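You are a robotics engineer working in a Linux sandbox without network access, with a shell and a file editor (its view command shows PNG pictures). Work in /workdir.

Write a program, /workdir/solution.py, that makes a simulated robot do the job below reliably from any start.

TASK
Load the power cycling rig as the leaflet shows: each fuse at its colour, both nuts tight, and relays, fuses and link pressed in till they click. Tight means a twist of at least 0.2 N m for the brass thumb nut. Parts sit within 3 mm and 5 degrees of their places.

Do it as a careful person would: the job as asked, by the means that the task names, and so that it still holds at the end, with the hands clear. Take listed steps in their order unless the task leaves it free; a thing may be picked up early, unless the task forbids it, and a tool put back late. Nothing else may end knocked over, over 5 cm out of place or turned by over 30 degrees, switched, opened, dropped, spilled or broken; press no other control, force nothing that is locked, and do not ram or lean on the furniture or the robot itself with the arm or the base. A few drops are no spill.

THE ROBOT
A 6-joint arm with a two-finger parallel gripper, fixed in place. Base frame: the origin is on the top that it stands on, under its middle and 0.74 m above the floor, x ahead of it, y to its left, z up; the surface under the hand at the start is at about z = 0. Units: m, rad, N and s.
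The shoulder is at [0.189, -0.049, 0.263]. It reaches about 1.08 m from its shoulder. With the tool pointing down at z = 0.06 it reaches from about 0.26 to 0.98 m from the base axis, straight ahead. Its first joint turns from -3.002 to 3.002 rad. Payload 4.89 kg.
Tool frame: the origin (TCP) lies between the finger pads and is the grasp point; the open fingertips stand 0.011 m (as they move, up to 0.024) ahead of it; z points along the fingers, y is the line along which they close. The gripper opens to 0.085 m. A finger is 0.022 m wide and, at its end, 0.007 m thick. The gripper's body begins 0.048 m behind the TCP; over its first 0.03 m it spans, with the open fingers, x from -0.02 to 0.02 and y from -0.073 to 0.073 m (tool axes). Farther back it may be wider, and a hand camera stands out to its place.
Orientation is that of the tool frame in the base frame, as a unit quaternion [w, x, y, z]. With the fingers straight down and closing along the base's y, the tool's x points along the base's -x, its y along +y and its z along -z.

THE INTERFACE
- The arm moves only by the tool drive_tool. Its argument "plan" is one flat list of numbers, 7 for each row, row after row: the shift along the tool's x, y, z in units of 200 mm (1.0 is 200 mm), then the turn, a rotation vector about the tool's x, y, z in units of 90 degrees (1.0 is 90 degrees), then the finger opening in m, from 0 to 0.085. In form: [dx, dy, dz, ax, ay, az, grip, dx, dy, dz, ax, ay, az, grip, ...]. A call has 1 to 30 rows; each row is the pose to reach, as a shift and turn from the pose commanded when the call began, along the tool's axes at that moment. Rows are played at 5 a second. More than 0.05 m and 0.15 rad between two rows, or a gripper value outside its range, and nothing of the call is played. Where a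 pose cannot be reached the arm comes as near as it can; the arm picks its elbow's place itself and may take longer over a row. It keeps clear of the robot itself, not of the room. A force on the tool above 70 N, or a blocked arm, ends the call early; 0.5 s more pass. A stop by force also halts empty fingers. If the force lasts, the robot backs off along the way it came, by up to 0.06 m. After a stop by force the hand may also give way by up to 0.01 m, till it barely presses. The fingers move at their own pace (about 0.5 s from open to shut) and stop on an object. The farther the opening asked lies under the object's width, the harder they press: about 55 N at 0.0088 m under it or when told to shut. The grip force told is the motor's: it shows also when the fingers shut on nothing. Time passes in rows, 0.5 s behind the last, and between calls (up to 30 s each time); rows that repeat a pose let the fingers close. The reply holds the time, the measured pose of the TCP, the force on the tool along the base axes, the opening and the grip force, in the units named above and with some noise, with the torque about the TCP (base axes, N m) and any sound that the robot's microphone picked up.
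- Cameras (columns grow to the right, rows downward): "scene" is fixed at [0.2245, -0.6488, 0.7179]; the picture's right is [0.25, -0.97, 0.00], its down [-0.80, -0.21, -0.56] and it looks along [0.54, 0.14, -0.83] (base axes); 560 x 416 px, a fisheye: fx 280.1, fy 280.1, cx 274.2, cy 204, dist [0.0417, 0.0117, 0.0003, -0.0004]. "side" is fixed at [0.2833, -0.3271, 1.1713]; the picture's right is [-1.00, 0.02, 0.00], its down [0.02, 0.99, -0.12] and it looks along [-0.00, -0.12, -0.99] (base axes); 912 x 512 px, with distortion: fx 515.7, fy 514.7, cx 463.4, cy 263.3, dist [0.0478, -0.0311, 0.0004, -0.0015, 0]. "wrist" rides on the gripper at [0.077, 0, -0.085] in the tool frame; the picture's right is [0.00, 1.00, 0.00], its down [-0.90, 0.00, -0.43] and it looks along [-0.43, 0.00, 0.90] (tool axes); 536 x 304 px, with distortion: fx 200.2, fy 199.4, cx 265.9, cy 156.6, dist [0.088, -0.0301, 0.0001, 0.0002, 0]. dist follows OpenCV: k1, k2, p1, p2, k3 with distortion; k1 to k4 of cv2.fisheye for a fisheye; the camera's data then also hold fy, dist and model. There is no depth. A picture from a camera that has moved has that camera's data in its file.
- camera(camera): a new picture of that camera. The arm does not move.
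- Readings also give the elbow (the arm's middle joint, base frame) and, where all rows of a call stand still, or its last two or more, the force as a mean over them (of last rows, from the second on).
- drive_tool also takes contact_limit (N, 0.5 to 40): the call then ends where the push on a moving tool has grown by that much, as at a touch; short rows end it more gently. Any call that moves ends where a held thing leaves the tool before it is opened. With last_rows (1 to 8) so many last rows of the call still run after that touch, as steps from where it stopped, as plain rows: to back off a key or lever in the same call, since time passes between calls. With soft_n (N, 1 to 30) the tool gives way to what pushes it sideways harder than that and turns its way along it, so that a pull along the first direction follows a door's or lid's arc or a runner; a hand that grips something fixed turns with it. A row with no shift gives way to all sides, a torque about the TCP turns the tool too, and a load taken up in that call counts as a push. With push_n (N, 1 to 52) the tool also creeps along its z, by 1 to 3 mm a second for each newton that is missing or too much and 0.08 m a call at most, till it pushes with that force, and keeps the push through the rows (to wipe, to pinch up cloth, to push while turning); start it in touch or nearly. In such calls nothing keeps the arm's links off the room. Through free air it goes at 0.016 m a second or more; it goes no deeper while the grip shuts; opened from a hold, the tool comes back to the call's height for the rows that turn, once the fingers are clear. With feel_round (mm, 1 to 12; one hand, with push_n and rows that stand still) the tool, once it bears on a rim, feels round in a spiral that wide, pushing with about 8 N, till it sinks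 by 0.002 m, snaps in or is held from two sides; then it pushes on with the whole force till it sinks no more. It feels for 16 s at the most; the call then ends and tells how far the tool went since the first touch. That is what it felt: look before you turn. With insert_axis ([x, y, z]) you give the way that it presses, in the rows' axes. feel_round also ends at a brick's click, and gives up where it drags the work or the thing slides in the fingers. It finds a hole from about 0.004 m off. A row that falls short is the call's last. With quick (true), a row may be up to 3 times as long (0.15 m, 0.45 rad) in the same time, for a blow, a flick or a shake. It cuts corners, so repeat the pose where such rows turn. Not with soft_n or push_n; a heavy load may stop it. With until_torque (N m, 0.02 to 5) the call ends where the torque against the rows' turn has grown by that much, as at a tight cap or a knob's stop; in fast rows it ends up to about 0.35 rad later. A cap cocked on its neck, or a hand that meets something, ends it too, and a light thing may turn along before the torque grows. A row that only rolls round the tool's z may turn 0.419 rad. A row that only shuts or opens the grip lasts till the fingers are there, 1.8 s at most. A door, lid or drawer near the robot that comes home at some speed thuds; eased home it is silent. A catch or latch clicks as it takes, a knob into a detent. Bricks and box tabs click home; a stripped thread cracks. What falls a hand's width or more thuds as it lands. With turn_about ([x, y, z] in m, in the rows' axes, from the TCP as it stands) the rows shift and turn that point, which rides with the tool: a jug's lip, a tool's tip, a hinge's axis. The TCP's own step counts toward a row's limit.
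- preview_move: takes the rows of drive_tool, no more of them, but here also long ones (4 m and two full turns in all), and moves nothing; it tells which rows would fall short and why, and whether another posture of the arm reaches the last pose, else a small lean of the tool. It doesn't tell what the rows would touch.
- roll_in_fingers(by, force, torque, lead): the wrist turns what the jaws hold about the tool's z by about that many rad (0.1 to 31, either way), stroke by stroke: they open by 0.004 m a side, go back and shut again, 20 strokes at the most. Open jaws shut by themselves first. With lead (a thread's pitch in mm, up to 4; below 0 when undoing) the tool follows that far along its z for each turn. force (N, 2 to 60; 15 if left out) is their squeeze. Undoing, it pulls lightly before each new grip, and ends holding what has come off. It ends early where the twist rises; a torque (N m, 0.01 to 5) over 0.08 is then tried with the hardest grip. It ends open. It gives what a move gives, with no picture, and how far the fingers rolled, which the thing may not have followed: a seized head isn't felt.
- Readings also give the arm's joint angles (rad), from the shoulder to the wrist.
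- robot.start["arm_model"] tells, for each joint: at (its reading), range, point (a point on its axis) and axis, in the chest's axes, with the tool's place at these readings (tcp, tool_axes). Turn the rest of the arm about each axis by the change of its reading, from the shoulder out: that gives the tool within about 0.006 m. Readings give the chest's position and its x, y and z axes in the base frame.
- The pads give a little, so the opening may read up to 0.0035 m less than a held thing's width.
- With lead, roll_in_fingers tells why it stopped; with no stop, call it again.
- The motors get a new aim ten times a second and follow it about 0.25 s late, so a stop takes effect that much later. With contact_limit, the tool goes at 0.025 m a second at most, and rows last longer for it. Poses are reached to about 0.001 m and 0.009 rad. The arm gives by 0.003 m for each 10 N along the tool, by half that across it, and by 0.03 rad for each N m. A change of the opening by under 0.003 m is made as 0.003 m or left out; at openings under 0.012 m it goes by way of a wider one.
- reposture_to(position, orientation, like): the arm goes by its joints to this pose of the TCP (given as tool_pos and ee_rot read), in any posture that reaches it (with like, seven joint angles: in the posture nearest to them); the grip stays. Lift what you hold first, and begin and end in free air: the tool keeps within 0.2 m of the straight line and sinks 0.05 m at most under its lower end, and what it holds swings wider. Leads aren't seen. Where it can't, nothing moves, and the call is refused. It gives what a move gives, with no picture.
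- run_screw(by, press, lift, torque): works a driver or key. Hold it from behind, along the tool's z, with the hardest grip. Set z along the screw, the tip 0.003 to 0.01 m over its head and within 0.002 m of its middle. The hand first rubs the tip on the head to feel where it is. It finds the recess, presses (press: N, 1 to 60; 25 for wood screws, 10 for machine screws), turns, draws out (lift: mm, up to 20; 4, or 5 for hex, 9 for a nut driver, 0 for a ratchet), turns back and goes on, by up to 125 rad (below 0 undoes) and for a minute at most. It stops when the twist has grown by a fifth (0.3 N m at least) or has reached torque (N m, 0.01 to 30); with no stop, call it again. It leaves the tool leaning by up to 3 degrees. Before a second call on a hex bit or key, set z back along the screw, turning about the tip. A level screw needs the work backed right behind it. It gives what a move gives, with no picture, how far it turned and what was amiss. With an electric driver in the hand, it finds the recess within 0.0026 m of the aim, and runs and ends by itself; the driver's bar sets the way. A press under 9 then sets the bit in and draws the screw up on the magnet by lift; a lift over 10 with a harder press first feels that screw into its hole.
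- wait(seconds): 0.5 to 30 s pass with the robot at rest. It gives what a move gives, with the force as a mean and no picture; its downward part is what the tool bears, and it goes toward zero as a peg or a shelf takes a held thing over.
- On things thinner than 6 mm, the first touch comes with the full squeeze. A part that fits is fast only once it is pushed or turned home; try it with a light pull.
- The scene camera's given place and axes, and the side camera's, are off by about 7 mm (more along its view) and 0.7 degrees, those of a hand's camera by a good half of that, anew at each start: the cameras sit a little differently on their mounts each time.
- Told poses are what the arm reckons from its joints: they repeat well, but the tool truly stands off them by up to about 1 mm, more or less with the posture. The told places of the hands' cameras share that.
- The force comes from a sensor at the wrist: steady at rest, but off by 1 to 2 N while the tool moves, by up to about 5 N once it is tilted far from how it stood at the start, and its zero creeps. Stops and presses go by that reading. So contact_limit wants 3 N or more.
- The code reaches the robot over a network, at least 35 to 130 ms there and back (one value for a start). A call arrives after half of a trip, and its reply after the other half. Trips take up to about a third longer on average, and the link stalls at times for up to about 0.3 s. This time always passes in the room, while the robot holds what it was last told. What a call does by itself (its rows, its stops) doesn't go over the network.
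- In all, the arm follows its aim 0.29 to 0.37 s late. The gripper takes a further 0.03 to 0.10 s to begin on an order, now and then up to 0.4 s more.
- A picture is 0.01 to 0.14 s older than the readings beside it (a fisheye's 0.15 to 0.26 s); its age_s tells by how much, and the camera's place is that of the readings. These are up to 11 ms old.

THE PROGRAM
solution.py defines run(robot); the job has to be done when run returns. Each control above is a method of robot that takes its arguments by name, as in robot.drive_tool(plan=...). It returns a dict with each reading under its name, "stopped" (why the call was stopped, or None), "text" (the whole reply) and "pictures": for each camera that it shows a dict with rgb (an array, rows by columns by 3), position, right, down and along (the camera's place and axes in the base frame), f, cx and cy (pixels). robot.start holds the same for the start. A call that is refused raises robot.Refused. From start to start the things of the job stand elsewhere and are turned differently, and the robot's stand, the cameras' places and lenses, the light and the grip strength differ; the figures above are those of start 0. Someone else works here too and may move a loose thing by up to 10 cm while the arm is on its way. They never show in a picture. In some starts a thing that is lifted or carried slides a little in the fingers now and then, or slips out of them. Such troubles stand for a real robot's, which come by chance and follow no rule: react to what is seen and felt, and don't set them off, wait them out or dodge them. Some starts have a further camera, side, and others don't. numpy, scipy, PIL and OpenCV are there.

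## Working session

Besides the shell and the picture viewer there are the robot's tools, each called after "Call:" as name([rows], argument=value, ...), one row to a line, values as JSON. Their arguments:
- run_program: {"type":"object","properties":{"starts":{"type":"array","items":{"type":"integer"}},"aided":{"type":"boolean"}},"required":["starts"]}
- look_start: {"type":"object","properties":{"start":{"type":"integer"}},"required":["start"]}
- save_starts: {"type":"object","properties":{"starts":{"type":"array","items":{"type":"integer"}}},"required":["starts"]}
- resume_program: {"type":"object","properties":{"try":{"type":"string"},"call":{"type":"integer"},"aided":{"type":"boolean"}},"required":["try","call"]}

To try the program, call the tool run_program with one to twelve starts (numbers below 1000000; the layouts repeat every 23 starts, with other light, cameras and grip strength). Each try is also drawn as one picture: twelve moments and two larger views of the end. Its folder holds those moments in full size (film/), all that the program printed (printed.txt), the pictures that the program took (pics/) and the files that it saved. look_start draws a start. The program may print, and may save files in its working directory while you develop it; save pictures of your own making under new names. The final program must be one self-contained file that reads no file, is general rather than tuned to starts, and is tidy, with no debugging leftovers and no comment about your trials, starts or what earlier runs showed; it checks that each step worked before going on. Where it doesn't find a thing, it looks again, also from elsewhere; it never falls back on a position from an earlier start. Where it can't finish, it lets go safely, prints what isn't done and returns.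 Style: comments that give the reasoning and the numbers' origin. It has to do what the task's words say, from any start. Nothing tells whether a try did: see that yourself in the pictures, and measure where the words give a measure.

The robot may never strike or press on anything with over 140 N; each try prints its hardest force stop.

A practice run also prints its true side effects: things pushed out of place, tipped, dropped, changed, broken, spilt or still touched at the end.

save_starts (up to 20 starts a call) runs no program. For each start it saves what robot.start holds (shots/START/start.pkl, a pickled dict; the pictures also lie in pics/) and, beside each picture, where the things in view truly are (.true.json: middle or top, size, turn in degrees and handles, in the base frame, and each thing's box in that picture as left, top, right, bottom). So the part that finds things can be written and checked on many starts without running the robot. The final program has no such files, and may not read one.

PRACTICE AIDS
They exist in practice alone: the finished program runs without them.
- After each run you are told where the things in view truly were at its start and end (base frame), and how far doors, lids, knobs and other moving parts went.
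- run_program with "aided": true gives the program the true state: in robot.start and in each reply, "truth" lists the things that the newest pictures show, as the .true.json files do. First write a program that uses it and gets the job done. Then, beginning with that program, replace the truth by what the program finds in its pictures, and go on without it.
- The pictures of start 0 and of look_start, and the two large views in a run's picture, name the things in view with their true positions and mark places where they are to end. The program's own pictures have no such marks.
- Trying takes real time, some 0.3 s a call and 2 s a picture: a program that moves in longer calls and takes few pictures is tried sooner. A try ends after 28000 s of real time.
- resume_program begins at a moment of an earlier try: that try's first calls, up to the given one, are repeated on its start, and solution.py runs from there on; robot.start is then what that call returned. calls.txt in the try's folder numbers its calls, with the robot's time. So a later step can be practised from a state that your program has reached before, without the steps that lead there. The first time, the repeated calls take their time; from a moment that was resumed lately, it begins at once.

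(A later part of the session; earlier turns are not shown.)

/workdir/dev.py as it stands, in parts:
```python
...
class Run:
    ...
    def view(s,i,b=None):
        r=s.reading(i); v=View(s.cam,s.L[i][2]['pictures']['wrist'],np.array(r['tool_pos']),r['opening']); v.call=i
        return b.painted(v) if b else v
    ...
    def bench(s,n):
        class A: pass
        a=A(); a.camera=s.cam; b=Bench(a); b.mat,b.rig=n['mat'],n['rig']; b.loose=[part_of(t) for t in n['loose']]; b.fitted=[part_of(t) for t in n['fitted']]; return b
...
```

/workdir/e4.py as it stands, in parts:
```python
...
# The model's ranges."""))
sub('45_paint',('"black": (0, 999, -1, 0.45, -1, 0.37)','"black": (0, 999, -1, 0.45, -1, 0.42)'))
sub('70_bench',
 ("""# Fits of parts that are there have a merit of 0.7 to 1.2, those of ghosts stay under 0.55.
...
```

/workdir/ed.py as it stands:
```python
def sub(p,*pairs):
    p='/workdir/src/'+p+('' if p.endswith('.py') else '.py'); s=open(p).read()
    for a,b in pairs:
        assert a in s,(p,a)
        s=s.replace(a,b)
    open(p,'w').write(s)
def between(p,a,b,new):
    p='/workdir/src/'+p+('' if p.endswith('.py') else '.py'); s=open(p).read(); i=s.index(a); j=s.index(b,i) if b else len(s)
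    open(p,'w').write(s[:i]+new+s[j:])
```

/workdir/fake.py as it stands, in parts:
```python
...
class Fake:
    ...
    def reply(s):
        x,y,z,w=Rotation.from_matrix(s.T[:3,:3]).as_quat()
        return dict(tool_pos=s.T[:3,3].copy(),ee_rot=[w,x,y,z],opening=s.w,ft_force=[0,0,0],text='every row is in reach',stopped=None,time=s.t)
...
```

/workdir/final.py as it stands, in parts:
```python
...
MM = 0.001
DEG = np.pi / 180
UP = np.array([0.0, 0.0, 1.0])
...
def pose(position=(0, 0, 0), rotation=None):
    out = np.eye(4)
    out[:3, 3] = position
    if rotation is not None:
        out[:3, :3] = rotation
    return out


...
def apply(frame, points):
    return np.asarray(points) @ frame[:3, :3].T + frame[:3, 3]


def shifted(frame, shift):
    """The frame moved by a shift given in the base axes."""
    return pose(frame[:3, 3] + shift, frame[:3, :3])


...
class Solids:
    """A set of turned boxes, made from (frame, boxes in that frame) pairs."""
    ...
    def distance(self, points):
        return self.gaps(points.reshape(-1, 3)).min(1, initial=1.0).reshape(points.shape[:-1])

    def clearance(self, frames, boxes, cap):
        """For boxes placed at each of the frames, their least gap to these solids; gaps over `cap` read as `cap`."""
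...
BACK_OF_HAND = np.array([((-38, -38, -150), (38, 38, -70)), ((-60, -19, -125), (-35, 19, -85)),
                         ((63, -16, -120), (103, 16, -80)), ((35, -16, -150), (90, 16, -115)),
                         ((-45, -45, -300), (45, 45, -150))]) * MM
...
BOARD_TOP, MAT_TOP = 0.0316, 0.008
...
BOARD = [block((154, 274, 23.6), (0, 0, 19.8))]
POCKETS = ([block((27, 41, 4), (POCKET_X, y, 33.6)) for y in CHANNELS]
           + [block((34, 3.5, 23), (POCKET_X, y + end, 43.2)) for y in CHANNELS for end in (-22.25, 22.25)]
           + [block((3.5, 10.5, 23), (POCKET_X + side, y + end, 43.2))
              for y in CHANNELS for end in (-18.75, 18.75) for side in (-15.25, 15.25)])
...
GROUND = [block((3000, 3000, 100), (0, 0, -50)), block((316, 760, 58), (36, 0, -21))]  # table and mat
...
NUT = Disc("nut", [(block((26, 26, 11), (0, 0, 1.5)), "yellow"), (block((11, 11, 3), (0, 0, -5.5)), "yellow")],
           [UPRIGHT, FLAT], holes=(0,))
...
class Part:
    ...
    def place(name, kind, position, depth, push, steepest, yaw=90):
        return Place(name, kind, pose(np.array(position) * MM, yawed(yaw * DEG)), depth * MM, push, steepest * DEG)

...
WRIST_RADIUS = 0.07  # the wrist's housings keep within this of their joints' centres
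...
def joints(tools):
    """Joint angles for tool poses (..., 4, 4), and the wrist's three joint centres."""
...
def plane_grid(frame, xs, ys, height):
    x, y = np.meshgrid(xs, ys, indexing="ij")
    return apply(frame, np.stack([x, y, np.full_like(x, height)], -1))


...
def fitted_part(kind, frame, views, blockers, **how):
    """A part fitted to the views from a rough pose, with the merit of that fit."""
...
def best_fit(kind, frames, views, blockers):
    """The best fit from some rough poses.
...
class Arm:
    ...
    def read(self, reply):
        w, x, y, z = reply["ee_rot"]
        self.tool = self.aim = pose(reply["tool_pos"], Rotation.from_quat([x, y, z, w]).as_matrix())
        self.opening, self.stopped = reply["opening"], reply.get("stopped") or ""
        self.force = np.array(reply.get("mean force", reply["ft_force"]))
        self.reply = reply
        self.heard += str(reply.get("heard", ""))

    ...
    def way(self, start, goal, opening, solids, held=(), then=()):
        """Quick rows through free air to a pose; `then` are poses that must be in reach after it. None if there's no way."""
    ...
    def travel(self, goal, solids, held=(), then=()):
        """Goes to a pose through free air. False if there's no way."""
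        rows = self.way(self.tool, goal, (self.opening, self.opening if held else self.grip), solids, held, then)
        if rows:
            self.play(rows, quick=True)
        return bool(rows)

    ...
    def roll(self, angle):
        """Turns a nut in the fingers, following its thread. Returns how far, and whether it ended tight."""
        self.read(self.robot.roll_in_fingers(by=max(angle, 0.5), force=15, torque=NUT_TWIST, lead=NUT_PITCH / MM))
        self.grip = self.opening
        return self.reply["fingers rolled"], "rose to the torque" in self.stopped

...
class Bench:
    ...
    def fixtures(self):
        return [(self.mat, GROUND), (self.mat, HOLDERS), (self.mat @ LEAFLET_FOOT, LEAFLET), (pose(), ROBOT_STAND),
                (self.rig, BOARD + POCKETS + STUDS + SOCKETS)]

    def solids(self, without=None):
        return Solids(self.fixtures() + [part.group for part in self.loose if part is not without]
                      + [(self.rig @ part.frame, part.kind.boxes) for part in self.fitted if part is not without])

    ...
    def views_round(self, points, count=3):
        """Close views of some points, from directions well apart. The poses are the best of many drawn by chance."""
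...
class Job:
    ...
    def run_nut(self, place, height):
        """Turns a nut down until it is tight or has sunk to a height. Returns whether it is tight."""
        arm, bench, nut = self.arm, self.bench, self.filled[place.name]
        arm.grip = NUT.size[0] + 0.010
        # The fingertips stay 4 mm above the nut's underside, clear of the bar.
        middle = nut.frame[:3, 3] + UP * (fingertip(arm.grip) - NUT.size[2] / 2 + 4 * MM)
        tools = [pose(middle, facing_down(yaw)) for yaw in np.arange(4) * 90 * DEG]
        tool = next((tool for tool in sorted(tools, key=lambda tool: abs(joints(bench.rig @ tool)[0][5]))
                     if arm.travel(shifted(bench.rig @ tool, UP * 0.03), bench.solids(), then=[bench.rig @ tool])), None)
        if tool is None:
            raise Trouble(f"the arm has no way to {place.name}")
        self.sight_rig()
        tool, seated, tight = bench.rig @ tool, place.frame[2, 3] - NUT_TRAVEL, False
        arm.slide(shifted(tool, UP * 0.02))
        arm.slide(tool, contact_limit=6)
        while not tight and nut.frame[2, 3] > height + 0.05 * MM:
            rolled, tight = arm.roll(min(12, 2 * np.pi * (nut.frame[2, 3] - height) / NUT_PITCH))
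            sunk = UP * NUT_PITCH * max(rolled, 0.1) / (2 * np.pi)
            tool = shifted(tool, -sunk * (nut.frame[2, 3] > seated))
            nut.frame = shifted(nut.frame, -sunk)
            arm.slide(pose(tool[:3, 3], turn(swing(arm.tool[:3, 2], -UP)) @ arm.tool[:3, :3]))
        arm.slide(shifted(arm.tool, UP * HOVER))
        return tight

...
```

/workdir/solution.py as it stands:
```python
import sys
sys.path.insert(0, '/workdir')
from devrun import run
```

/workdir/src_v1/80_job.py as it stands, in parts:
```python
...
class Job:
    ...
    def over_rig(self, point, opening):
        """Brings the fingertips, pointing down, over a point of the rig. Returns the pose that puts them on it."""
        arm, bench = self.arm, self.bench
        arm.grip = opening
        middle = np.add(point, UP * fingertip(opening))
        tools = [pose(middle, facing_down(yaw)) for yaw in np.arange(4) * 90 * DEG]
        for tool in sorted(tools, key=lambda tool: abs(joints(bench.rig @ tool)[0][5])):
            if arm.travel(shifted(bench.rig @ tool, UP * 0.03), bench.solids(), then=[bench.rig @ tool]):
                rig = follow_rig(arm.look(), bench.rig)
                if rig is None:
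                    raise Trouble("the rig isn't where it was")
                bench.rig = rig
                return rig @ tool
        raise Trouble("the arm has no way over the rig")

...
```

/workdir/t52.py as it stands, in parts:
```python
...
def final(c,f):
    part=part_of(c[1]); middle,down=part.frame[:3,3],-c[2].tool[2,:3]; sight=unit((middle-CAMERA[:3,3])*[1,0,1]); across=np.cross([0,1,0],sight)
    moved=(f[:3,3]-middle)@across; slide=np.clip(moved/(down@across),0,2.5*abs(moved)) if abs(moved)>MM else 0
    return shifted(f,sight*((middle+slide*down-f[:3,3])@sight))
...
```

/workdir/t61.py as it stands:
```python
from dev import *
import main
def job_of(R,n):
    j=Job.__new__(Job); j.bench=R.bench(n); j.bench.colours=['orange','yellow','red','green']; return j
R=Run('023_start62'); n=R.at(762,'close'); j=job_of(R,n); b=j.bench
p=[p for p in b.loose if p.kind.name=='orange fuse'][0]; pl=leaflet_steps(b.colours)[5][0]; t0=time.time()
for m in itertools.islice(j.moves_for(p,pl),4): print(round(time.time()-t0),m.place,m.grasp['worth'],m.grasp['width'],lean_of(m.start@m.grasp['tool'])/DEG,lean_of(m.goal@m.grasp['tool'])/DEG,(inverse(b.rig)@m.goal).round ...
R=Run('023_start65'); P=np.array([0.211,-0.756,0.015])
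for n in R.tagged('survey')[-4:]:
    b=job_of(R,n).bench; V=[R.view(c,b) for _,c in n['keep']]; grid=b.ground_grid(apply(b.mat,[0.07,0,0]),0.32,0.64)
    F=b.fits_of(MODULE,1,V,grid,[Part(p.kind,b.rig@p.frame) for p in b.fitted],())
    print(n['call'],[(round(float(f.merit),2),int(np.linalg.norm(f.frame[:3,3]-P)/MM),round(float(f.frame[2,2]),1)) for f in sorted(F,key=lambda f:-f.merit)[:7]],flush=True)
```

```bash
cd /workdir; cat src/00_head.py src/30_view.py src/40_rig.py; awk 'length>120{print FILENAME": "FNR": "length}' src/*.py | wc -l
```

```text
"""Load the power cycling rig as its leaflet shows."""
import collections
import functools
import itertools

import cv2
import numpy as np
from scipy.optimize import least_squares
from scipy.spatial.transform import Rotation

MM = 0.001
DEG = np.pi / 180
UP = np.array([0.0, 0.0, 1.0])


# ---------------------------------------------------------------- poses (4 x 4)

def pose(position=(0, 0, 0), rotation=None):
    out = np.eye(4)
    out[:3, 3] = position
    if rotation is not None:
        out[:3, :3] = rotation
    return out


def turn(rotvec):
    return cv2.Rodrigues(np.asarray(rotvec, float))[0]


def rotvec_of(rotation):
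    return Rotation.from_matrix(rotation).as_rotvec()


def yawed(angle):
    return turn(UP * angle)


def inverse(frame):
    return pose(-frame[:3, :3].T @ frame[:3, 3], frame[:3, :3].T)


def apply(frame, points):
    return np.asarray(points) @ frame[:3, :3].T + frame[:3, 3]


def shifted(frame, shift):
    """The frame moved by a shift given in the base axes."""
    return pose(frame[:3, 3] + shift, frame[:3, :3])


def nudged(frame, step):
    """The frame moved by a shift and a rotation vector given in its own axes."""
    return frame @ pose(step[:3], turn(step[3:]))


def unit(vectors):
    return vectors / np.maximum(np.linalg.norm(vectors, axis=-1, keepdims=True), 1e-12)


def angle_between(a, b):
    return np.arccos(np.clip(np.sum(unit(a) * unit(b), axis=-1), -1, 1))


def swing(a, b):
    """Rotation vector of the shortest turn from direction a to direction b."""
    return unit(np.cross(a, b)) * angle_between(a, b)


def facing_down(yaw, pitch=0.0, roll=0.0):
    """Tool axes with the camera's side towards `yaw`; a positive pitch raises the camera."""
    return yawed(yaw) @ np.diag([1.0, -1.0, -1.0]) @ turn([0, pitch, 0]) @ turn([roll, 0, 0])
# ---------------------------------------------------------------- pictures

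# The hand camera's usual place in the tool frame (columns: right, down, along), for choosing where to look from.
CAMERA = pose([0.077, 0, -0.0841], turn([0, -25.5 * DEG, 0]) @ yawed(90 * DEG))
SIGHT_AHEAD = 9 * DEG  # the picture's upper edge looks 12 degrees outwards from the tool's z; this leaves a margin
FAINT_EDGE = 0.35  # step per pixel in `View.tones`, a few times the pictures' grain


def sample(image, pixels):
    """Bilinear values of an image at pixels (..., 2); 0 outside it."""
    flat = pixels.reshape(-1, 2).astype(np.float32)
    padded = np.resize(flat, (len(flat) // 512 + 1, 512, 2))  # remap limits a map's width and height
    values = cv2.remap(image, padded, None, cv2.INTER_LINEAR)
    return values.reshape((-1,) + image.shape[2:])[:len(flat)].reshape(pixels.shape[:-1] + image.shape[2:])


def axes_of(picture):
    return Rotation.from_matrix(np.column_stack([picture[k] for k in ("right", "down", "along")])).as_matrix()


class Camera:
    """The hand camera's told place in the tool frame, and what is learnt about it during a run."""

    def __init__(self, picture, tool):
        self.told = inverse(tool) @ pose(picture["position"], axes_of(picture))
        self.mount_error = np.zeros(6)
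        self.white = None

    @property
    def mount(self):
        return nudged(self.told, self.mount_error)


class View:
    """One picture of the hand camera, undistorted."""

    def __init__(self, camera, picture, tool_position, opening):
        self.camera, self.opening, self.maps, self.stack = camera, opening, {}, (None, None)
        self.lens = np.array([[picture["f"], 0, picture["cx"]], [0, picture.get("fy", picture["f"]), picture["cy"]],
                              [0, 0, 1]])
        rgb = np.asarray(picture["rgb"], np.float32)
        maps = cv2.initUndistortRectifyMap(self.lens, np.asarray(picture.get("dist", np.zeros(5)), float), None,
                                           self.lens, rgb.shape[1::-1], cv2.CV_32FC1)
        self.rgb = np.clip(cv2.remap(rgb, *maps, cv2.INTER_CUBIC), 0, 255)
        self.tones = cv2.GaussianBlur(np.sqrt(self.rgb + 8), (0, 0), 0.5)  # evens out edges in light and shade
        self.inside = cv2.erode(cv2.remap(np.ones(rgb.shape[:2], np.uint8), *maps, cv2.INTER_NEAREST),
                                np.ones((5, 5)), borderValue=0)
        # The picture's axes are told with more digits than the tool's.
        self.tool = pose(tool_position, axes_of(picture) @ camera.told[:3, :3].T)
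        self.free = self.inside * (1 - self.outline_of(self.tool, hand_boxes(opening), 7))

    @property
    def frame(self):
        return self.tool @ self.camera.mount

    def stacked(self, paints):
        """The maps of some paints, one under the other, with the free pixels as a second channel."""
        if self.stack[0] != paints:
            layers = [np.dstack([self.maps[paint], self.free]) for paint in paints]
            self.stack = (paints, np.vstack(layers).astype(np.float32))
        return self.stack[1]

    def project(self, points, frame=None):
        local = apply(inverse(self.frame if frame is None else frame), points) @ self.lens.T
        return local[..., :2] / np.maximum(local[..., 2:], 0.005)

    def outline_of(self, frame, boxes, grow):
        """Mask of the pixels that boxes (low and high corners in `frame`) cover."""
        mask = np.zeros(self.inside.shape, np.uint8)
        for box in boxes:
            corners = self.project(apply(frame, corners_of(box)))
            cv2.fillConvexPoly(mask, cv2.convexHull(np.clip(corners, -5000, 5000).round().astype(np.int32)), 1)
        return cv2.dilate(mask, np.ones((grow, grow)))
# ---------------------------------------------------------------- finding the rig

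def plane_grid(frame, xs, ys, height):
    x, y = np.meshgrid(xs, ys, indexing="ij")
    return apply(frame, np.stack([x, y, np.full_like(x, height)], -1))


def find_board(view):
    """The rig's rough pose from a wide view: a green slab with a tan strip of pockets. None if not seen."""
    cell = 0.003
    span = np.arange(-200, 201) * cell
    under = pose(view.frame[:3, 3] * [1, 1, 0])
    pixels = view.project(plane_grid(under, span, span, BOARD_TOP))
    red, green, blue = np.moveaxis(sample(view.rgb, pixels) + 1, -1, 0)
    # Both count from a faint tint on, since the lamps' glare pales a third of the board.
    is_green = np.clip(np.minimum((green - red) / 0.25, (green - blue) / 0.12) / green, 0, 1)
    is_tan = np.clip(np.minimum((red - green) / 0.08, (red - blue) / 0.3) / red, 0, 1)
    seen = (np.dstack([2 * is_green - 1, is_tan]) * sample(view.free, pixels)[..., None]).astype(np.float32)
    best = (0, None)
    for yaw in np.arange(0, 360, 3) * DEG:
        x, y, _ = np.moveaxis(plane_grid(pose(rotation=yawed(-yaw)), span[140:261], span[140:261], 0), -1, 0)
        board = (np.abs(x) < 0.077) & (np.abs(y) < 0.137)
        pockets = (np.abs(x - POCKET_X * MM) < 0.018) & (np.abs(y) < 0.112)
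        border = (np.abs(x) < 0.092) & (np.abs(y) < 0.152)
        pattern = np.dstack([2.0 * (board & ~pockets) - border, 2.0 * pockets - board]).astype(np.float32)
        _, score, _, (column, row) = cv2.minMaxLoc(cv2.matchTemplate(seen, pattern, cv2.TM_CCORR) / border.sum())
        if score > best[0]:
            best = (score, under @ pose([span[row + 60], span[column + 60], 0], yawed(yaw)))
    return best[1] if best[0] > 0.3 else None


def spots(view):
    """Pixels of small bright yellow spots, as the board's vias are."""
    level = view.rgb[..., 0] + 0.5 * view.rgb[..., 1]
    peak = cv2.GaussianBlur(level, (0, 0), 0.9) - cv2.GaussianBlur(level, (0, 0), 2.2)
    ground = cv2.medianBlur(view.rgb.astype(np.uint8), 7).astype(np.float32)
    rows, columns = np.nonzero((peak == cv2.dilate(peak, np.ones((3, 3)))) & (peak > 6) & (view.free > 0)
                               & (ground[..., 1] > 1.02 * ground[..., 0])  # glare leaves only a hint of green
                               & (view.rgb[..., 0] - ground[..., 0] > 1.2 * (view.rgb[..., 2] - ground[..., 2])))

    def vertex(before, after):
        return (after - before) / (2 * (2 * peak[rows, columns] - before - after) + 1e-6)
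    return np.column_stack([columns + vertex(peak[rows, columns - 1], peak[rows, columns + 1]),
                            rows + vertex(peak[rows - 1, columns], peak[rows + 1, columns])])


def voted_pairs(view, found, rig, scales=(1.0,), likely=1.0):
    """(via, pixel) pairs while the rig or the camera may be a centimetre off: the shift, turn and scale with most votes.

    Shifts count for less the farther they go, noticeably so from `likely` on."""
    rays = np.column_stack([found, np.ones(len(found))]) @ np.linalg.inv(view.lens).T
    seen_from = inverse(rig) @ view.frame
    rays = rays @ seen_from[:3, :3].T
    flat = (seen_from[:3, 3] + rays * (BOARD_TOP - seen_from[2, 3]) / rays[:, 2:]) @ [1, 1j, 0]
    vias, edges = VIAS @ [1, 1j, 0], np.arange(-20, 21) * MM
    shifts = edges[:-1, None] + 1j * edges[:-1] + (0.5 + 0.5j) * MM
    best = (-1, None)
    for scale, angle in itertools.product(scales, np.arange(-4, 4.1, 0.8) * DEG):
        gaps = flat[None] * scale * np.exp(1j * angle) - vias[:, None]
        near = gaps[np.abs(gaps) < 0.03]
        votes = cv2.GaussianBlur(np.histogram2d(near.real, near.imag, [edges, edges])[0], (0, 0), 0.8)
        votes *= np.exp(-np.abs(shifts / likely) ** 2)
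        if votes.max() > best[0]:
            best = (votes.max(), np.abs(gaps - shifts.flat[votes.argmax()]))
    via, spot = np.nonzero(best[1] < 1.8 * MM)
    return VIAS[via], found[spot]


def near_pairs(view, found, rig, within):
    """(via, pixel) pairs that lie within so many pixels of each other."""
    via, spot = np.nonzero(np.linalg.norm(view.project(apply(rig, VIAS))[:, None] - found[None], axis=-1) < within)
    return VIAS[via], found[spot]


def level_step(rig, step):
    return nudged(rig, np.r_[step[:3], 0, 0, step[3]])


def solve_mount(camera, views, pairs, rig):
    """Fits the rig's place and the camera's mount error to the pairs; sets the latter, returns the former."""
    # Told spreads of the mount, and a millimetre for the height of the table.
    spread = np.r_[[5 * MM] * 3, [0.5 * DEG] * 3, 1, 1, 1 * MM, 1]

    def misfit(values):
        camera.mount_error = values[:6]
        moved = level_step(pose(rig[:3, 3] * [1, 1, 0], rig[:3, :3]), values[6:])
        gaps = [(view.project(apply(moved, vias)) - pixels).ravel() for view, (vias, pixels) in zip(views, pairs)]
        return np.concatenate(gaps + [values / spread])
    values = least_squares(misfit, np.zeros(10), x_scale=MM, loss="soft_l1", f_scale=1.0).x
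    camera.mount_error = values[:6]
    return level_step(pose(rig[:3, 3] * [1, 1, 0], rig[:3, :3]), values[6:])


def calibrate(camera, views, rig):
    """The rig's exact pose, and the camera's mount, from views taken all round it. None if the vias don't fit."""
    found = [spots(view) for view in views]
    first = [voted_pairs(view, pixels, rig, np.arange(0.92, 1.085, 0.01)) for view, pixels in zip(views, found)]
    # One view may be paired a whole via's pitch off, so each is left out in turn, and then the neighbouring
    # pitches are tried for all together. The fit that explains most spots wins.
    best = (0, rig, camera.mount_error)
    for left_out in range(len(views)):
        kept = [k for k in range(len(views)) if k != left_out]
        rough = solve_mount(camera, [views[k] for k in kept], [first[k] for k in kept], rig)
        mount = camera.mount_error
        for pitches in (0, -1, 1):
            camera.mount_error, fitted = mount, level_step(rough, [pitches * VIA_PITCH, 0, 0, 0])
            for within in (2.5, 1.2):
                pairs = [near_pairs(view, pixels, fitted, within) for view, pixels in zip(views, found)]
                fitted = solve_mount(camera, views, pairs, fitted)
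            counts = [len(vias) for vias, _ in pairs]
            if sum(counts) > best[0] and sorted(counts)[-3] >= 20:
                best = (sum(counts), fitted, camera.mount_error)
    camera.mount_error = best[2]
    return best[1] if best[0] else None


def refine_mount(camera, views, rig):
    """More views tell the rig's turn from the camera's roll, and the camera's shift from its tilt."""
    found = [spots(view) for view in views]
    for within in (2.5, 1.5):
        rig = solve_mount(camera, views, [near_pairs(view, pixels, rig, within) for view, pixels in zip(views, found)],
                          rig)
    return rig


def follow_rig(view, rig, likely=0.01):
    """The rig's pose as one view has it, if it is still about there; None if too few vias show."""
    found = spots(view)
    vias, pixels = voted_pairs(view, found, rig, likely=likely)
    for within in (2.0, 1.5, None):
        if len(vias) < 7:
            return None

        def misfit(step):
            # With few rows of vias in view, the turn is kept near to what it was.
            return np.r_[(view.project(apply(level_step(rig, np.insert(step, 2, 0)), vias)) - pixels).ravel(),
                         step[2] / DEG]
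        moved = level_step(rig, np.insert(least_squares(misfit, np.zeros(3), x_scale=MM, loss="soft_l1").x, 2, 0))
        if within:
            vias, pixels = near_pairs(view, found, moved, within)
    return moved


def via_tally(view, found, rig):
    """The vias that show where a pose of the rig has them, less those that it has on plain green."""
    pixels = view.project(apply(rig, VIAS))
    shown = np.linalg.norm(pixels[:, None] - found, axis=-1).min(1, initial=99) < 1.5
    red, green, _ = sample(view.rgb, pixels).T
    return shown.sum() - (~shown & (green > 1.6 * red) & (sample(view.free, pixels) > 0)).sum()


def find_again(views, rig):
    """The rig's pose from several views, once the camera's mount is known. None if the vias don't fit.

    Where a fallen part hides the ends of their rows, a view alone may be several pitches off."""
    found, best = [spots(view) for view in views], (20 * len(views), None)
    for followed in [follow_rig(view, rig, likely=1.0) for view in views]:
        for pitches in range(-3, 4) if followed is not None else ():
            guess = level_step(followed, [pitches * VIA_PITCH, 0, 0, 0])
            tally = sum(via_tally(view, pixels, guess) for view, pixels in zip(views, found))
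            if tally > best[0]:
                best = (tally, guess)
    return best[1]
20
```

```bash
cd /workdir && cat src/05_solid.py; sed -n 1,60p src/15_parts.py; cat build.py; awk 'length>120{print FILENAME":"FNR": "$0}' final.py
```

```text
# ---------------------------------------------------------------- solids

def block(size, centre=(0, 0, 0)):
    """Low and high corner (m) of a box given in millimetres."""
    return (np.array(centre) + np.outer([-0.5, 0.5], size)) * MM


def corners_of(box):
    return np.array(list(itertools.product(*np.transpose(box))))


def separation(offsets, axes, own, other):
    """Gaps between pairs of boxes, by separating axes. The second box's offset and axes are in the first's frame."""
    spans = np.abs(axes)
    gaps = [np.abs(offsets) - own - np.einsum("nij,nj->ni", spans, other),
            np.abs(np.einsum("ni,nij->nj", offsets, axes)) - other - np.einsum("ni,nij->nj", own, spans)]
    for i, a, b in ((0, 1, 2), (1, 2, 0), (2, 0, 1)):
        gap = (np.abs(offsets[:, b, None] * axes[:, a] - offsets[:, a, None] * axes[:, b])
               - own[:, a, None] * spans[:, b] - own[:, b, None] * spans[:, a]
               - other[:, [1, 2, 0]] * spans[:, i, [2, 0, 1]] - other[:, [2, 0, 1]] * spans[:, i, [1, 2, 0]])
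        sine = np.sqrt(np.maximum(1 - axes[:, i] ** 2, 1e-6))
        gaps.append(np.where(sine > 0.05, gap / sine, -1))  # parallel edges give no axis
    return np.max(gaps, (0, 2), initial=-1)


class Solids:
    """A set of turned boxes, made from (frame, boxes in that frame) pairs."""

    def __init__(self, groups=()):
        self.groups = list(groups)
        rows = [(apply(frame, np.mean(box, 0)), frame[:3, :3], (box[1] - box[0]) / 2)
                for frame, boxes in self.groups for box in boxes]
        self.centres, self.axes, self.halves = (np.array([row[k] for row in rows], np.float32).reshape(shape)
                                                for k, shape in enumerate([(-1, 3), (-1, 3, 3), (-1, 3)]))

    def near(self, point, radius):
        """Only the boxes within a radius of a point."""
        keep = self.gaps(np.reshape(point, (1, 3)))[0] < radius
        out = Solids()
        out.centres, out.axes, out.halves = self.centres[keep], self.axes[keep], self.halves[keep]
        return out

    def local(self, points):
        turned = np.asarray(points, np.float32) @ self.axes.transpose(1, 0, 2).reshape(3, -1)
        return turned.reshape(len(points), len(self.axes), 3) - np.einsum("bi,bij->bj", self.centres, self.axes)

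    def gaps(self, points):
        """Signed distance of each point from each box."""
        x, y, z = np.moveaxis(np.abs(self.local(points)) - self.halves, -1, 0)
        outside = np.sqrt(np.maximum(x, 0) ** 2 + np.maximum(y, 0) ** 2 + np.maximum(z, 0) ** 2)
        return outside + np.minimum(np.maximum(np.maximum(x, y), z), 0)

    def distance(self, points):
        return self.gaps(points.reshape(-1, 3)).min(1, initial=1.0).reshape(points.shape[:-1])

    def clearance(self, frames, boxes, cap):
        """For boxes placed at each of the frames, their least gap to these solids; gaps over `cap` read as `cap`."""
        boxes = np.asarray(boxes, np.float32)
        halves = (boxes[:, 1] - boxes[:, 0]) / 2
        centres = np.einsum("fij,bj->fbi", frames[:, :3, :3], boxes.mean(1)) + frames[:, None, :3, 3]
        rough = self.gaps(centres.reshape(-1, 3)).reshape(len(frames), len(boxes), len(self.axes))
        frame, box, solid = np.nonzero(rough < np.linalg.norm(halves, axis=1)[:, None] + cap)
        turned = self.axes[solid].transpose(0, 2, 1)
        gaps = separation(np.einsum("nij,nj->ni", turned, centres[frame, box] - self.centres[solid]),
                          turned @ frames[frame, :3, :3], self.halves[solid], halves[box])
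        out = np.full(len(frames), float(cap))
        np.minimum.at(out, frame, gaps)
        return out

    def hide(self, points, eye):
        """Which points have a box between them and the eye."""
        start = self.local(points + unit(eye - points) * 0.4 * MM)
        way = self.local(eye[None]) - start
        way[way == 0] = 1e-9
        halves = np.copysign(self.halves - 0.05 * MM, way)
        enter, leave = ((-halves - start) / way).max(-1), ((halves - start) / way).min(-1)
        return ((enter < leave) & (leave > 0) & (enter < 1)).any(1)


def spread_over(low, high, pitch):
    """Middles of the cells, about `pitch` long, that fill an interval."""
    count = max(1, int(round((high - low) / pitch)))
    return low + (np.arange(count) + 0.5) * (high - low) / count


def box_faces(box, pitch):
    """Rows of point, normal and area over a box's faces."""
    for axis, side in itertools.product(range(3), (0, 1)):
        lines = [[box[side][k]] if k == axis else spread_over(box[0][k], box[1][k], pitch) for k in range(3)]
        points = list(itertools.product(*lines))
        for point in points:
            yield (*point, *np.eye(3)[axis] * (2 * side - 1), np.prod(np.delete(box[1] - box[0], axis)) / len(points))


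def box_edges(box, pitch):
    """Rows of point, direction and the two faces' normals along a box's edges."""
    for axis, first, second in itertools.product(range(3), (0, 1), (0, 1)):
        a, b = (axis + 1) % 3, (axis + 2) % 3
        if box[1][axis] - box[0][axis] > 3 * MM:
            for along in spread_over(box[0][axis] + 0.5 * MM, box[1][axis] - 0.5 * MM, pitch):
                point = np.roll([along, box[first][a], box[second][b]], axis)
                yield (*point, *np.eye(3)[axis], *np.eye(3)[a] * (2 * first - 1), *np.eye(3)[b] * (2 * second - 1))


def ring_edges(centre, radius, up):
    """The same rows for the rim of a round face that looks up (1) or down (-1)."""
    for angle in spread_over(0, 2 * np.pi, min(2 * MM / radius, 0.3)):
        out = np.array([np.cos(angle), np.sin(angle), 0])
        yield (*(centre + radius * out), *np.cross(UP, out), *UP * up, *out * (radius > 4 * MM))


def disc_faces(radius, bottom, top, pitch):
    """Rows of point, normal and area over a disc with a small hole."""
    for ring in spread_over(3.5 * MM, radius, pitch / 1.5).tolist() + [radius]:
        angles = spread_over(0, 2 * np.pi, pitch / ring)
        for angle, side in itertools.product(angles, (-1, 1)):
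            out = np.array([np.cos(angle), np.sin(angle), 0])
            arc = 2 * np.pi * ring / len(angles)
            middle, half = ring * out + UP * (bottom + top) / 2, (top - bottom) / 2
            if ring < radius:
                yield (*(middle + UP * side * half), *UP * side, arc * pitch / 1.5)
            else:
                yield (*(middle + UP * side * half / 2), *out, arc * half)
# ---------------------------------------------------------------- the loose parts

def sphere_points(count):
    """Evenly spread directions."""
    k = np.arange(count) + 0.5
    z, angle = 1 - 2 * k / count, k * np.pi * (3 - np.sqrt(5))
    return np.column_stack([np.sqrt(1 - z * z) * np.cos(angle), np.sqrt(1 - z * z) * np.sin(angle), z])


SIGHTS = sphere_points(600)
# The ways to lie on a face. Every part is the same turned half round, so four of the six are enough.
LYING = UPRIGHT, FLAT, ON_END, UPSIDE_DOWN = [turn(np.array(rotvec) * 90 * DEG)
                                              for rotvec in ((0, 0, 0), (1, 0, 0), (0, 1, 0), (2, 0, 0))]
HOLE_RADIUS = 3.6 * MM
ROUNDING = 0.3 * MM  # edges are rounded, so they show this far inside the boxes


class Kind:
    """A part's shape and paints. In its frame x is its width, y its thickness, and z points up once it is fitted."""

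    spins = np.array([pose()])  # frames that give other grasps on the same shape

    def __init__(self, name, pieces, rests, pitch=3 * MM, details=None, holes=()):
        """`pieces` are (box, paint) pairs, the main paint first; `rests` are the ways it may be put down.

        `details` are finer boxes for its edges, and `holes` the places (mm) along x where a stud goes through."""
        self.name, self.boxes, self.rests = name, [box for box, _ in pieces], rests
        # The turns that leave it as it was: half round, and upside down too if it is all of a piece.
        flips = [UPRIGHT, UPSIDE_DOWN] if len(pieces) == 1 else [UPRIGHT]
        self.twins = np.array([pose(rotation=yawed(yaw) @ flip) for yaw in (0, np.pi) for flip in flips])
        self.paints = list(dict.fromkeys(paint for _, paint in pieces))
        self.corners = np.concatenate([corners_of(box) for box in self.boxes])
        self.size = np.ptp(self.corners, axis=0)
        self.middle = max(self.boxes, key=lambda box: np.prod(box[1] - box[0])).mean(0)  # of its body
        edges, self.core = self.outline(details or self.boxes)
        self.edges = np.array(edges + [edge for x in holes for side in (-1, 1) for edge in
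                                       ring_edges(np.array([x * MM, 0, side * self.size[2] / 2]), HOLE_RADIUS, side)])
        # The points on the outside, with the area that each shows towards each of the SIGHTS.
        faces, solid = self.faces(pieces, pitch)
        faces = faces[solid.distance(faces[:, :3] + faces[:, 3:6] * 0.1 * MM) > 0]
        self.points, self.paint = faces[:, :3], faces[:, 7].astype(int)
        self.wide_paints = [paint for k, paint in enumerate(self.paints)
                            if faces[self.paint == k, 6].sum() > 0.22 * faces[:, 6].sum()]
        self.shown = np.array([faces[:, 6] * np.maximum(faces[:, 3:6] @ sight, 0) * ~solid.hide(self.points, sight)
                               for sight in SIGHTS], np.float32)

    def outline(self, boxes):
        """Rows along its edges, and the solid that hides some of them."""
        seen = [box + [[ROUNDING], [-ROUNDING]] for box in boxes]
        return [edge for box in seen for edge in box_edges(box, 2 * MM)], Solids([(pose(), seen)])

    def faces(self, pieces, pitch):
        """Rows over its faces, each with its paint, and the solid that hides some of them."""
        rows = [(*face, self.paints.index(paint)) for box, paint in pieces for face in box_faces(box, pitch)]
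        return np.array(rows), Solids([(pose(), self.boxes)])

    @functools.lru_cache(None)
    def contacts(self, axis, side):
        """Points, one to the square millimetre, that a flat pad meets at the low (0) or high (1) end of an axis."""
        end = (side - 0.5) * self.size[axis]
"""main.py: all sources with the note() calls; final.py: without them"""
import glob,ast
src='\n\n'.join(open(f).read().rstrip()+'\n' for f in sorted(glob.glob('/workdir/src/*.py')))
open('/workdir/main.py','w').write(src+'\n\ndef note(*a,**k): pass\n')
lines=src.split('\n'); drop=set()
for n in ast.walk(ast.parse(src)):
    if isinstance(n,ast.Expr) and isinstance(n.value,ast.Call) and getattr(n.value.func,'id','')=='note': drop|=set(range(n.lineno-1,n.end_lineno))
open('/workdir/final.py','w').write('\n'.join(l for i,l in enumerate(lines) if i not in drop))
final.py:585:     """(via, pixel) pairs while the rig or the camera may be a centimetre off: the shift, turn and scale with most votes.
final.py:708:           "green": (137, 22, 0.25, 2, 0.2, 9), "purple": (272, 20, 0.22, 2, 0.2, 9), "blue": (220, 10, 0.48, 2, 0.15, 9),
final.py:758:     return {paint: (cv2.GaussianBlur(1.2 * shares[paint] - 0.2 - 0.8 * bare, (0, 0), 1.0) * view.free).astype(np.float16)
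final.py:902:     It may have caught on the wrong edges, so it is tried again slid lengthways, turned over, and tipped by a few pixels."""
final.py:922:     share = cv2.GaussianBlur(shares.max(0), (0, 0), 1.3) - 0.7 * cv2.GaussianBlur(shares.max(0), (0, 0), 6)  # less wide glare
final.py:968:     return np.minimum(solids.clearance(tools, BACK_OF_HAND, cap), solids.distance(joints(tools)[1]).min(-1) - WRIST_RADIUS)
final.py:1074:         """Quick rows through free air to a pose; `then` are poses that must be in reach after it. None if there's no way."""
final.py:1364:         ground, fixed = Solids([(self.mat, GROUND), (self.rig, BOARD + POCKETS)] + placed), Solids(self.fixtures() + placed)
final.py:1408:         """A view from this pose or, drawn towards the middle of the arm's range, from near it. None if neither works."""
final.py:1456:         """Finds the rig, and the loose parts on it, on the mat and on the table round that. Each time it looks wider."""
final.py:1542:         spots = plane_grid(self.mat, np.arange(-80, 165, 15) * MM, np.arange(-345, 346, 15) * MM, MAT_TOP).reshape(-1, 3)
final.py:1624:             parts += sorted((part for part in self.bench.loose if part.kind is kind), key=lambda part: -part.merit)[:count]
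final.py:1643:         still = fitted_part(part.kind, part.frame, [view], near, spread=(0.3 * MM,) * 3 + (DEG,) * 3, reaches=(1.5, 1.5))
final.py:1686:         """Sets the held part down on any free spot, at need so that it topples, or with the fingertips touching first."""
final.py:1744:                      if arm.travel(shifted(bench.rig @ tool, UP * 0.03), bench.solids(), then=[bench.rig @ tool])), None)
final.py:1823:             views = bench.views_round(np.concatenate([apply(bench.rig @ place.frame, place.kind.corners) for place in places]))
final.py:1827:                 guesses = [shifted(frame, UP * rise * MM) for rise in ((1, -1.5, -4, -6) if place.kind is NUT else (0, 3, 6))]
final.py:1828:                 seen = best_fit(part.kind, guesses + [frame @ pose(rotation=UPSIDE_DOWN)], views, bench.solids(without=part))
```

```bash
cd /workdir && export OMP_NUM_THREADS=1 OPENBLAS_NUM_THREADS=1; cat > e5.py <<'E'
from ed import *
sub('00_head',('''"""Load the power cycling rig as its leaflet shows."""
''','''"""Load the power cycling rig as its leaflet shows.

Only the hand camera is used. The vias on the rig's board give the rig's pose and the camera's own mount; the parts
are found by fitting box models to their paints and edges in several views. Each part is taken with a grasp that
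also has room at its place, at need by way of a free spot on the mat, lowered by touch and pushed home. Each of the
leaflet's steps is looked over before the next begins. After any setback the hand is emptied, everything is looked
at afresh, and the work goes on from what is seen.
"""
'''))
sub('40_rig',('''"""(via, pixel) pairs while the rig or the camera may be a centimetre off: the shift, turn and scale with most votes.
''','''"""(via, pixel) pairs while rig or camera may be a centimetre off, by the shift, turn and scale with most votes.
'''))
sub('45_paint',('''          "green": (137, 22, 0.25, 2, 0.2, 9), "purple": (272, 20, 0.22, 2, 0.2, 9), "blue": (220, 10, 0.48, 2, 0.15, 9),
          "pink": (335, 22, 0.13, 0.36, 0.3, 9),
''','''          "green": (137, 22, 0.25, 2, 0.2, 9), "purple": (272, 20, 0.22, 2, 0.2, 9),
          "blue": (220, 10, 0.48, 2, 0.15, 9), "pink": (335, 22, 0.13, 0.36, 0.3, 9),
'''),('''    return {paint: (cv2.GaussianBlur(1.2 * shares[paint] - 0.2 - 0.8 * bare, (0, 0), 1.0) * view.free).astype(np.float16)
''','''    return {paint: np.float16(cv2.GaussianBlur(1.2 * shares[paint] - 0.2 - 0.8 * bare, (0, 0), 1.0) * view.free)
'''))
sub('50_fit',('''    It may have caught on the wrong edges, so it is tried again slid lengthways, turned over, and tipped by a few pixels."""
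''','''    It may have caught on the wrong edges, so it is tried again slid lengthways, turned over, and slightly tipped."""
'''),('''    share = cv2.GaussianBlur(shares.max(0), (0, 0), 1.3) - 0.7 * cv2.GaussianBlur(shares.max(0), (0, 0), 6)  # less wide glare
''','''    # A part makes a narrow peak; glare makes a wide one, which is taken off.
    share = cv2.GaussianBlur(shares.max(0), (0, 0), 1.3) - 0.7 * cv2.GaussianBlur(shares.max(0), (0, 0), 6)
'''))
sub('60_arm',('''    return np.minimum(solids.clearance(tools, BACK_OF_HAND, cap), solids.distance(joints(tools)[1]).min(-1) - WRIST_RADIUS)
''','''    wrist = solids.distance(joints(tools)[1]).min(-1) - WRIST_RADIUS
    return np.minimum(solids.clearance(tools, BACK_OF_HAND, cap), wrist)
'''),('''"""Quick rows through free air to a pose; `then` are poses that must be in reach after it. None if there's no way."""''',
'''"""Quick rows through free air to a pose, or None; `then` are poses that must be in reach after it."""'''),
('self.reply["fingers rolled"]','self.reply.get("fingers rolled", 0)'))
sub('70_bench',('''        ground, fixed = Solids([(self.mat, GROUND), (self.rig, BOARD + POCKETS)] + placed), Solids(self.fixtures() + placed)
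''','''        ground = Solids([(self.mat, GROUND), (self.rig, BOARD + POCKETS)] + placed)
        fixed = Solids(self.fixtures() + placed)
'''),('''"""A view from this pose or, drawn towards the middle of the arm's range, from near it. None if neither works."""''',
'''"""A view from this pose, or from one nearer to the middle of the arm's range. None if neither works."""'''),
('''"""Finds the rig, and the loose parts on it, on the mat and on the table round that. Each time it looks wider."""''',
'''"""Finds the rig, and the loose parts on it, on the mat and on the table. Each time it looks wider."""'''),
('''        spots = plane_grid(self.mat, np.arange(-80, 165, 15) * MM, np.arange(-345, 346, 15) * MM, MAT_TOP).reshape(-1, 3)
''','''        xs, ys = np.arange(-80, 165, 15) * MM, np.arange(-345, 346, 15) * MM  # a part's length inside the mat's edges
        spots = plane_grid(self.mat, xs, ys, MAT_TOP).reshape(-1, 3)
'''))
sub('80_job',('''            parts += sorted((part for part in self.bench.loose if part.kind is kind), key=lambda part: -part.merit)[:count]
''','''            known = [part for part in self.bench.loose if part.kind is kind]
            parts += sorted(known, key=lambda part: -part.merit)[:count]
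'''),('''        still = fitted_part(part.kind, part.frame, [view], near, spread=(0.3 * MM,) * 3 + (DEG,) * 3, reaches=(1.5, 1.5))
''','''        barely = (0.3 * MM,) * 3 + (DEG,) * 3
        still = fitted_part(part.kind, part.frame, [view], near, spread=barely, reaches=(1.5, 1.5))
'''),('''"""Sets the held part down on any free spot, at need so that it topples, or with the fingertips touching first."""''',
'''"""Sets the held part down on any free spot; at need it may topple, or the fingertips may touch first."""'''),
('''        tool = next((tool for tool in sorted(tools, key=lambda tool: abs(joints(bench.rig @ tool)[0][5]))
                     if arm.travel(shifted(bench.rig @ tool, UP * 0.03), bench.solids(), then=[bench.rig @ tool])), None)
        if tool is None:
            raise''','''        for tool in sorted(tools, key=lambda tool: abs(joints(bench.rig @ tool)[0][5])):
            if arm.travel(shifted(bench.rig @ tool, UP * 0.03), bench.solids(), then=[bench.rig @ tool]):
                break
        else:
            raise'''),
('''            views = bench.views_round(np.concatenate([apply(bench.rig @ place.frame, place.kind.corners) for place in places]))
''','''            corners = np.concatenate([apply(place.frame, place.kind.corners) for place in places])
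            views = bench.views_round(apply(bench.rig, corners))
'''),
('''                guesses = [shifted(frame, UP * rise * MM) for rise in ((1, -1.5, -4, -6) if place.kind is NUT else (0, 3, 6))]
                seen = best_fit(part.kind, guesses + [frame @ pose(rotation=UPSIDE_DOWN)], views, bench.solids(without=part))
''','''                rises = (1, -1.5, -4, -6) if place.kind is NUT else (0, 3, 6)  # mm; along the thread, or up to the rim
                guesses = [shifted(frame, UP * rise * MM) for rise in rises] + [frame @ pose(rotation=UPSIDE_DOWN)]
                seen = best_fit(part.kind, guesses, views, bench.solids(without=part))
'''))
E
PYTHONPATH=/workdir python3 e5.py && python3 build.py && awk 'length>120{print FILENAME":"FNR": "$0}' final.py; python3 - <<'E'
import ast,builtins,re
src=open('/workdir/final.py').read(); t=ast.parse(src)
names=[n.id for n in ast.walk(t) if isinstance(n,ast.Name)]+[n.attr for n in ast.walk(t) if isinstance(n,ast.Attribute)]
import collections; c=collections.Counter(names)
for n in ast.walk(t):
    if isinstance(n,(ast.FunctionDef,ast.ClassDef)) and c[n.name]==0 and not n.name.startswith('__'): print('unused def',n.name)
st=collections.Counter(n.id for n in ast.walk(t) if isinstance(n,ast.Name) and isinstance(n.ctx,ast.Store))
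ld=collections.Counter(n.id for n in ast.walk(t) if isinstance(n,ast.Name) and isinstance(n.ctx,ast.Load))
print('never read',[k for k in st if not ld[k]])
args={a.arg for n in ast.walk(t) if isinstance(n,ast.arguments) for a in n.args+n.kwonlyargs+[x for x in (n.vararg,n.kwarg) if x]}
defs={n.name for n in ast.walk(t) if isinstance(n,(ast.FunctionDef,ast.ClassDef))}
print('undefined',[k for k in ld if k not in st and k not in args and k not in defs and not hasattr(builtins,k)])
print([l for l in src.split('\n') if re.search(r'\b(start \d|trial|earlier run|debug|note\()',l)])
E
python3 t61.py | tail -2
```

```text
unused def run
never read ['spins', '_']
undefined ['np', 'collections', 'functools', 'itertools', 'cv2', 'least_squares', 'Rotation', 'trouble']
[]
883 [(1.15, 1, -1.0), (1.08, 247, 1.0), (1.02, 192, 1.0), (1.02, 247, 1.0), (0.9, 141, 1.0), (0.5, 632, -1.0), (0.47, 681, -0.5)]
929 [(1.1, 139, 1.0), (1.1, 0, -1.0), (1.05, 139, 1.0), (0.99, 247, 1.0), (0.94, 247, 1.0), (0.85, 194, 1.0), (0.64, 888, -0.4)]
```

```bash
cd /workdir && export OMP_NUM_THREADS=1 OPENBLAS_NUM_THREADS=1; timeout 575 python3 t17.py; cp solution.py wrapper.py; cp final.py solution.py; rm -rf src_024; cp -r src src_024
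```

```text
0 n=20 62s min 0.90
5 n=20 70s min 0.79
13 n=20 68s min 0.70 | heat sink d6.1 a90 m0.70
15 n=20 69s min 0.89
23 n=20 76s min 0.72 | red fuse d9.6 a48 m0.72
24 n=20 71s min 0.97
25 n=20 55s min 0.75
26 n=20 72s min 0.76 | heat sink d10.0 a3 m0.76
27 n=20 64s min 0.87
28 n=20 67s min 0.84 | module d3.6 a1 m0.98
29 n=20 60s min 0.95
30 n=20 64s min 0.85
31 n=20 64s min 0.85
32 n=20 71s min 0.93
33 n=20 82s min 0.89
34 n=20 68s min 0.85
```

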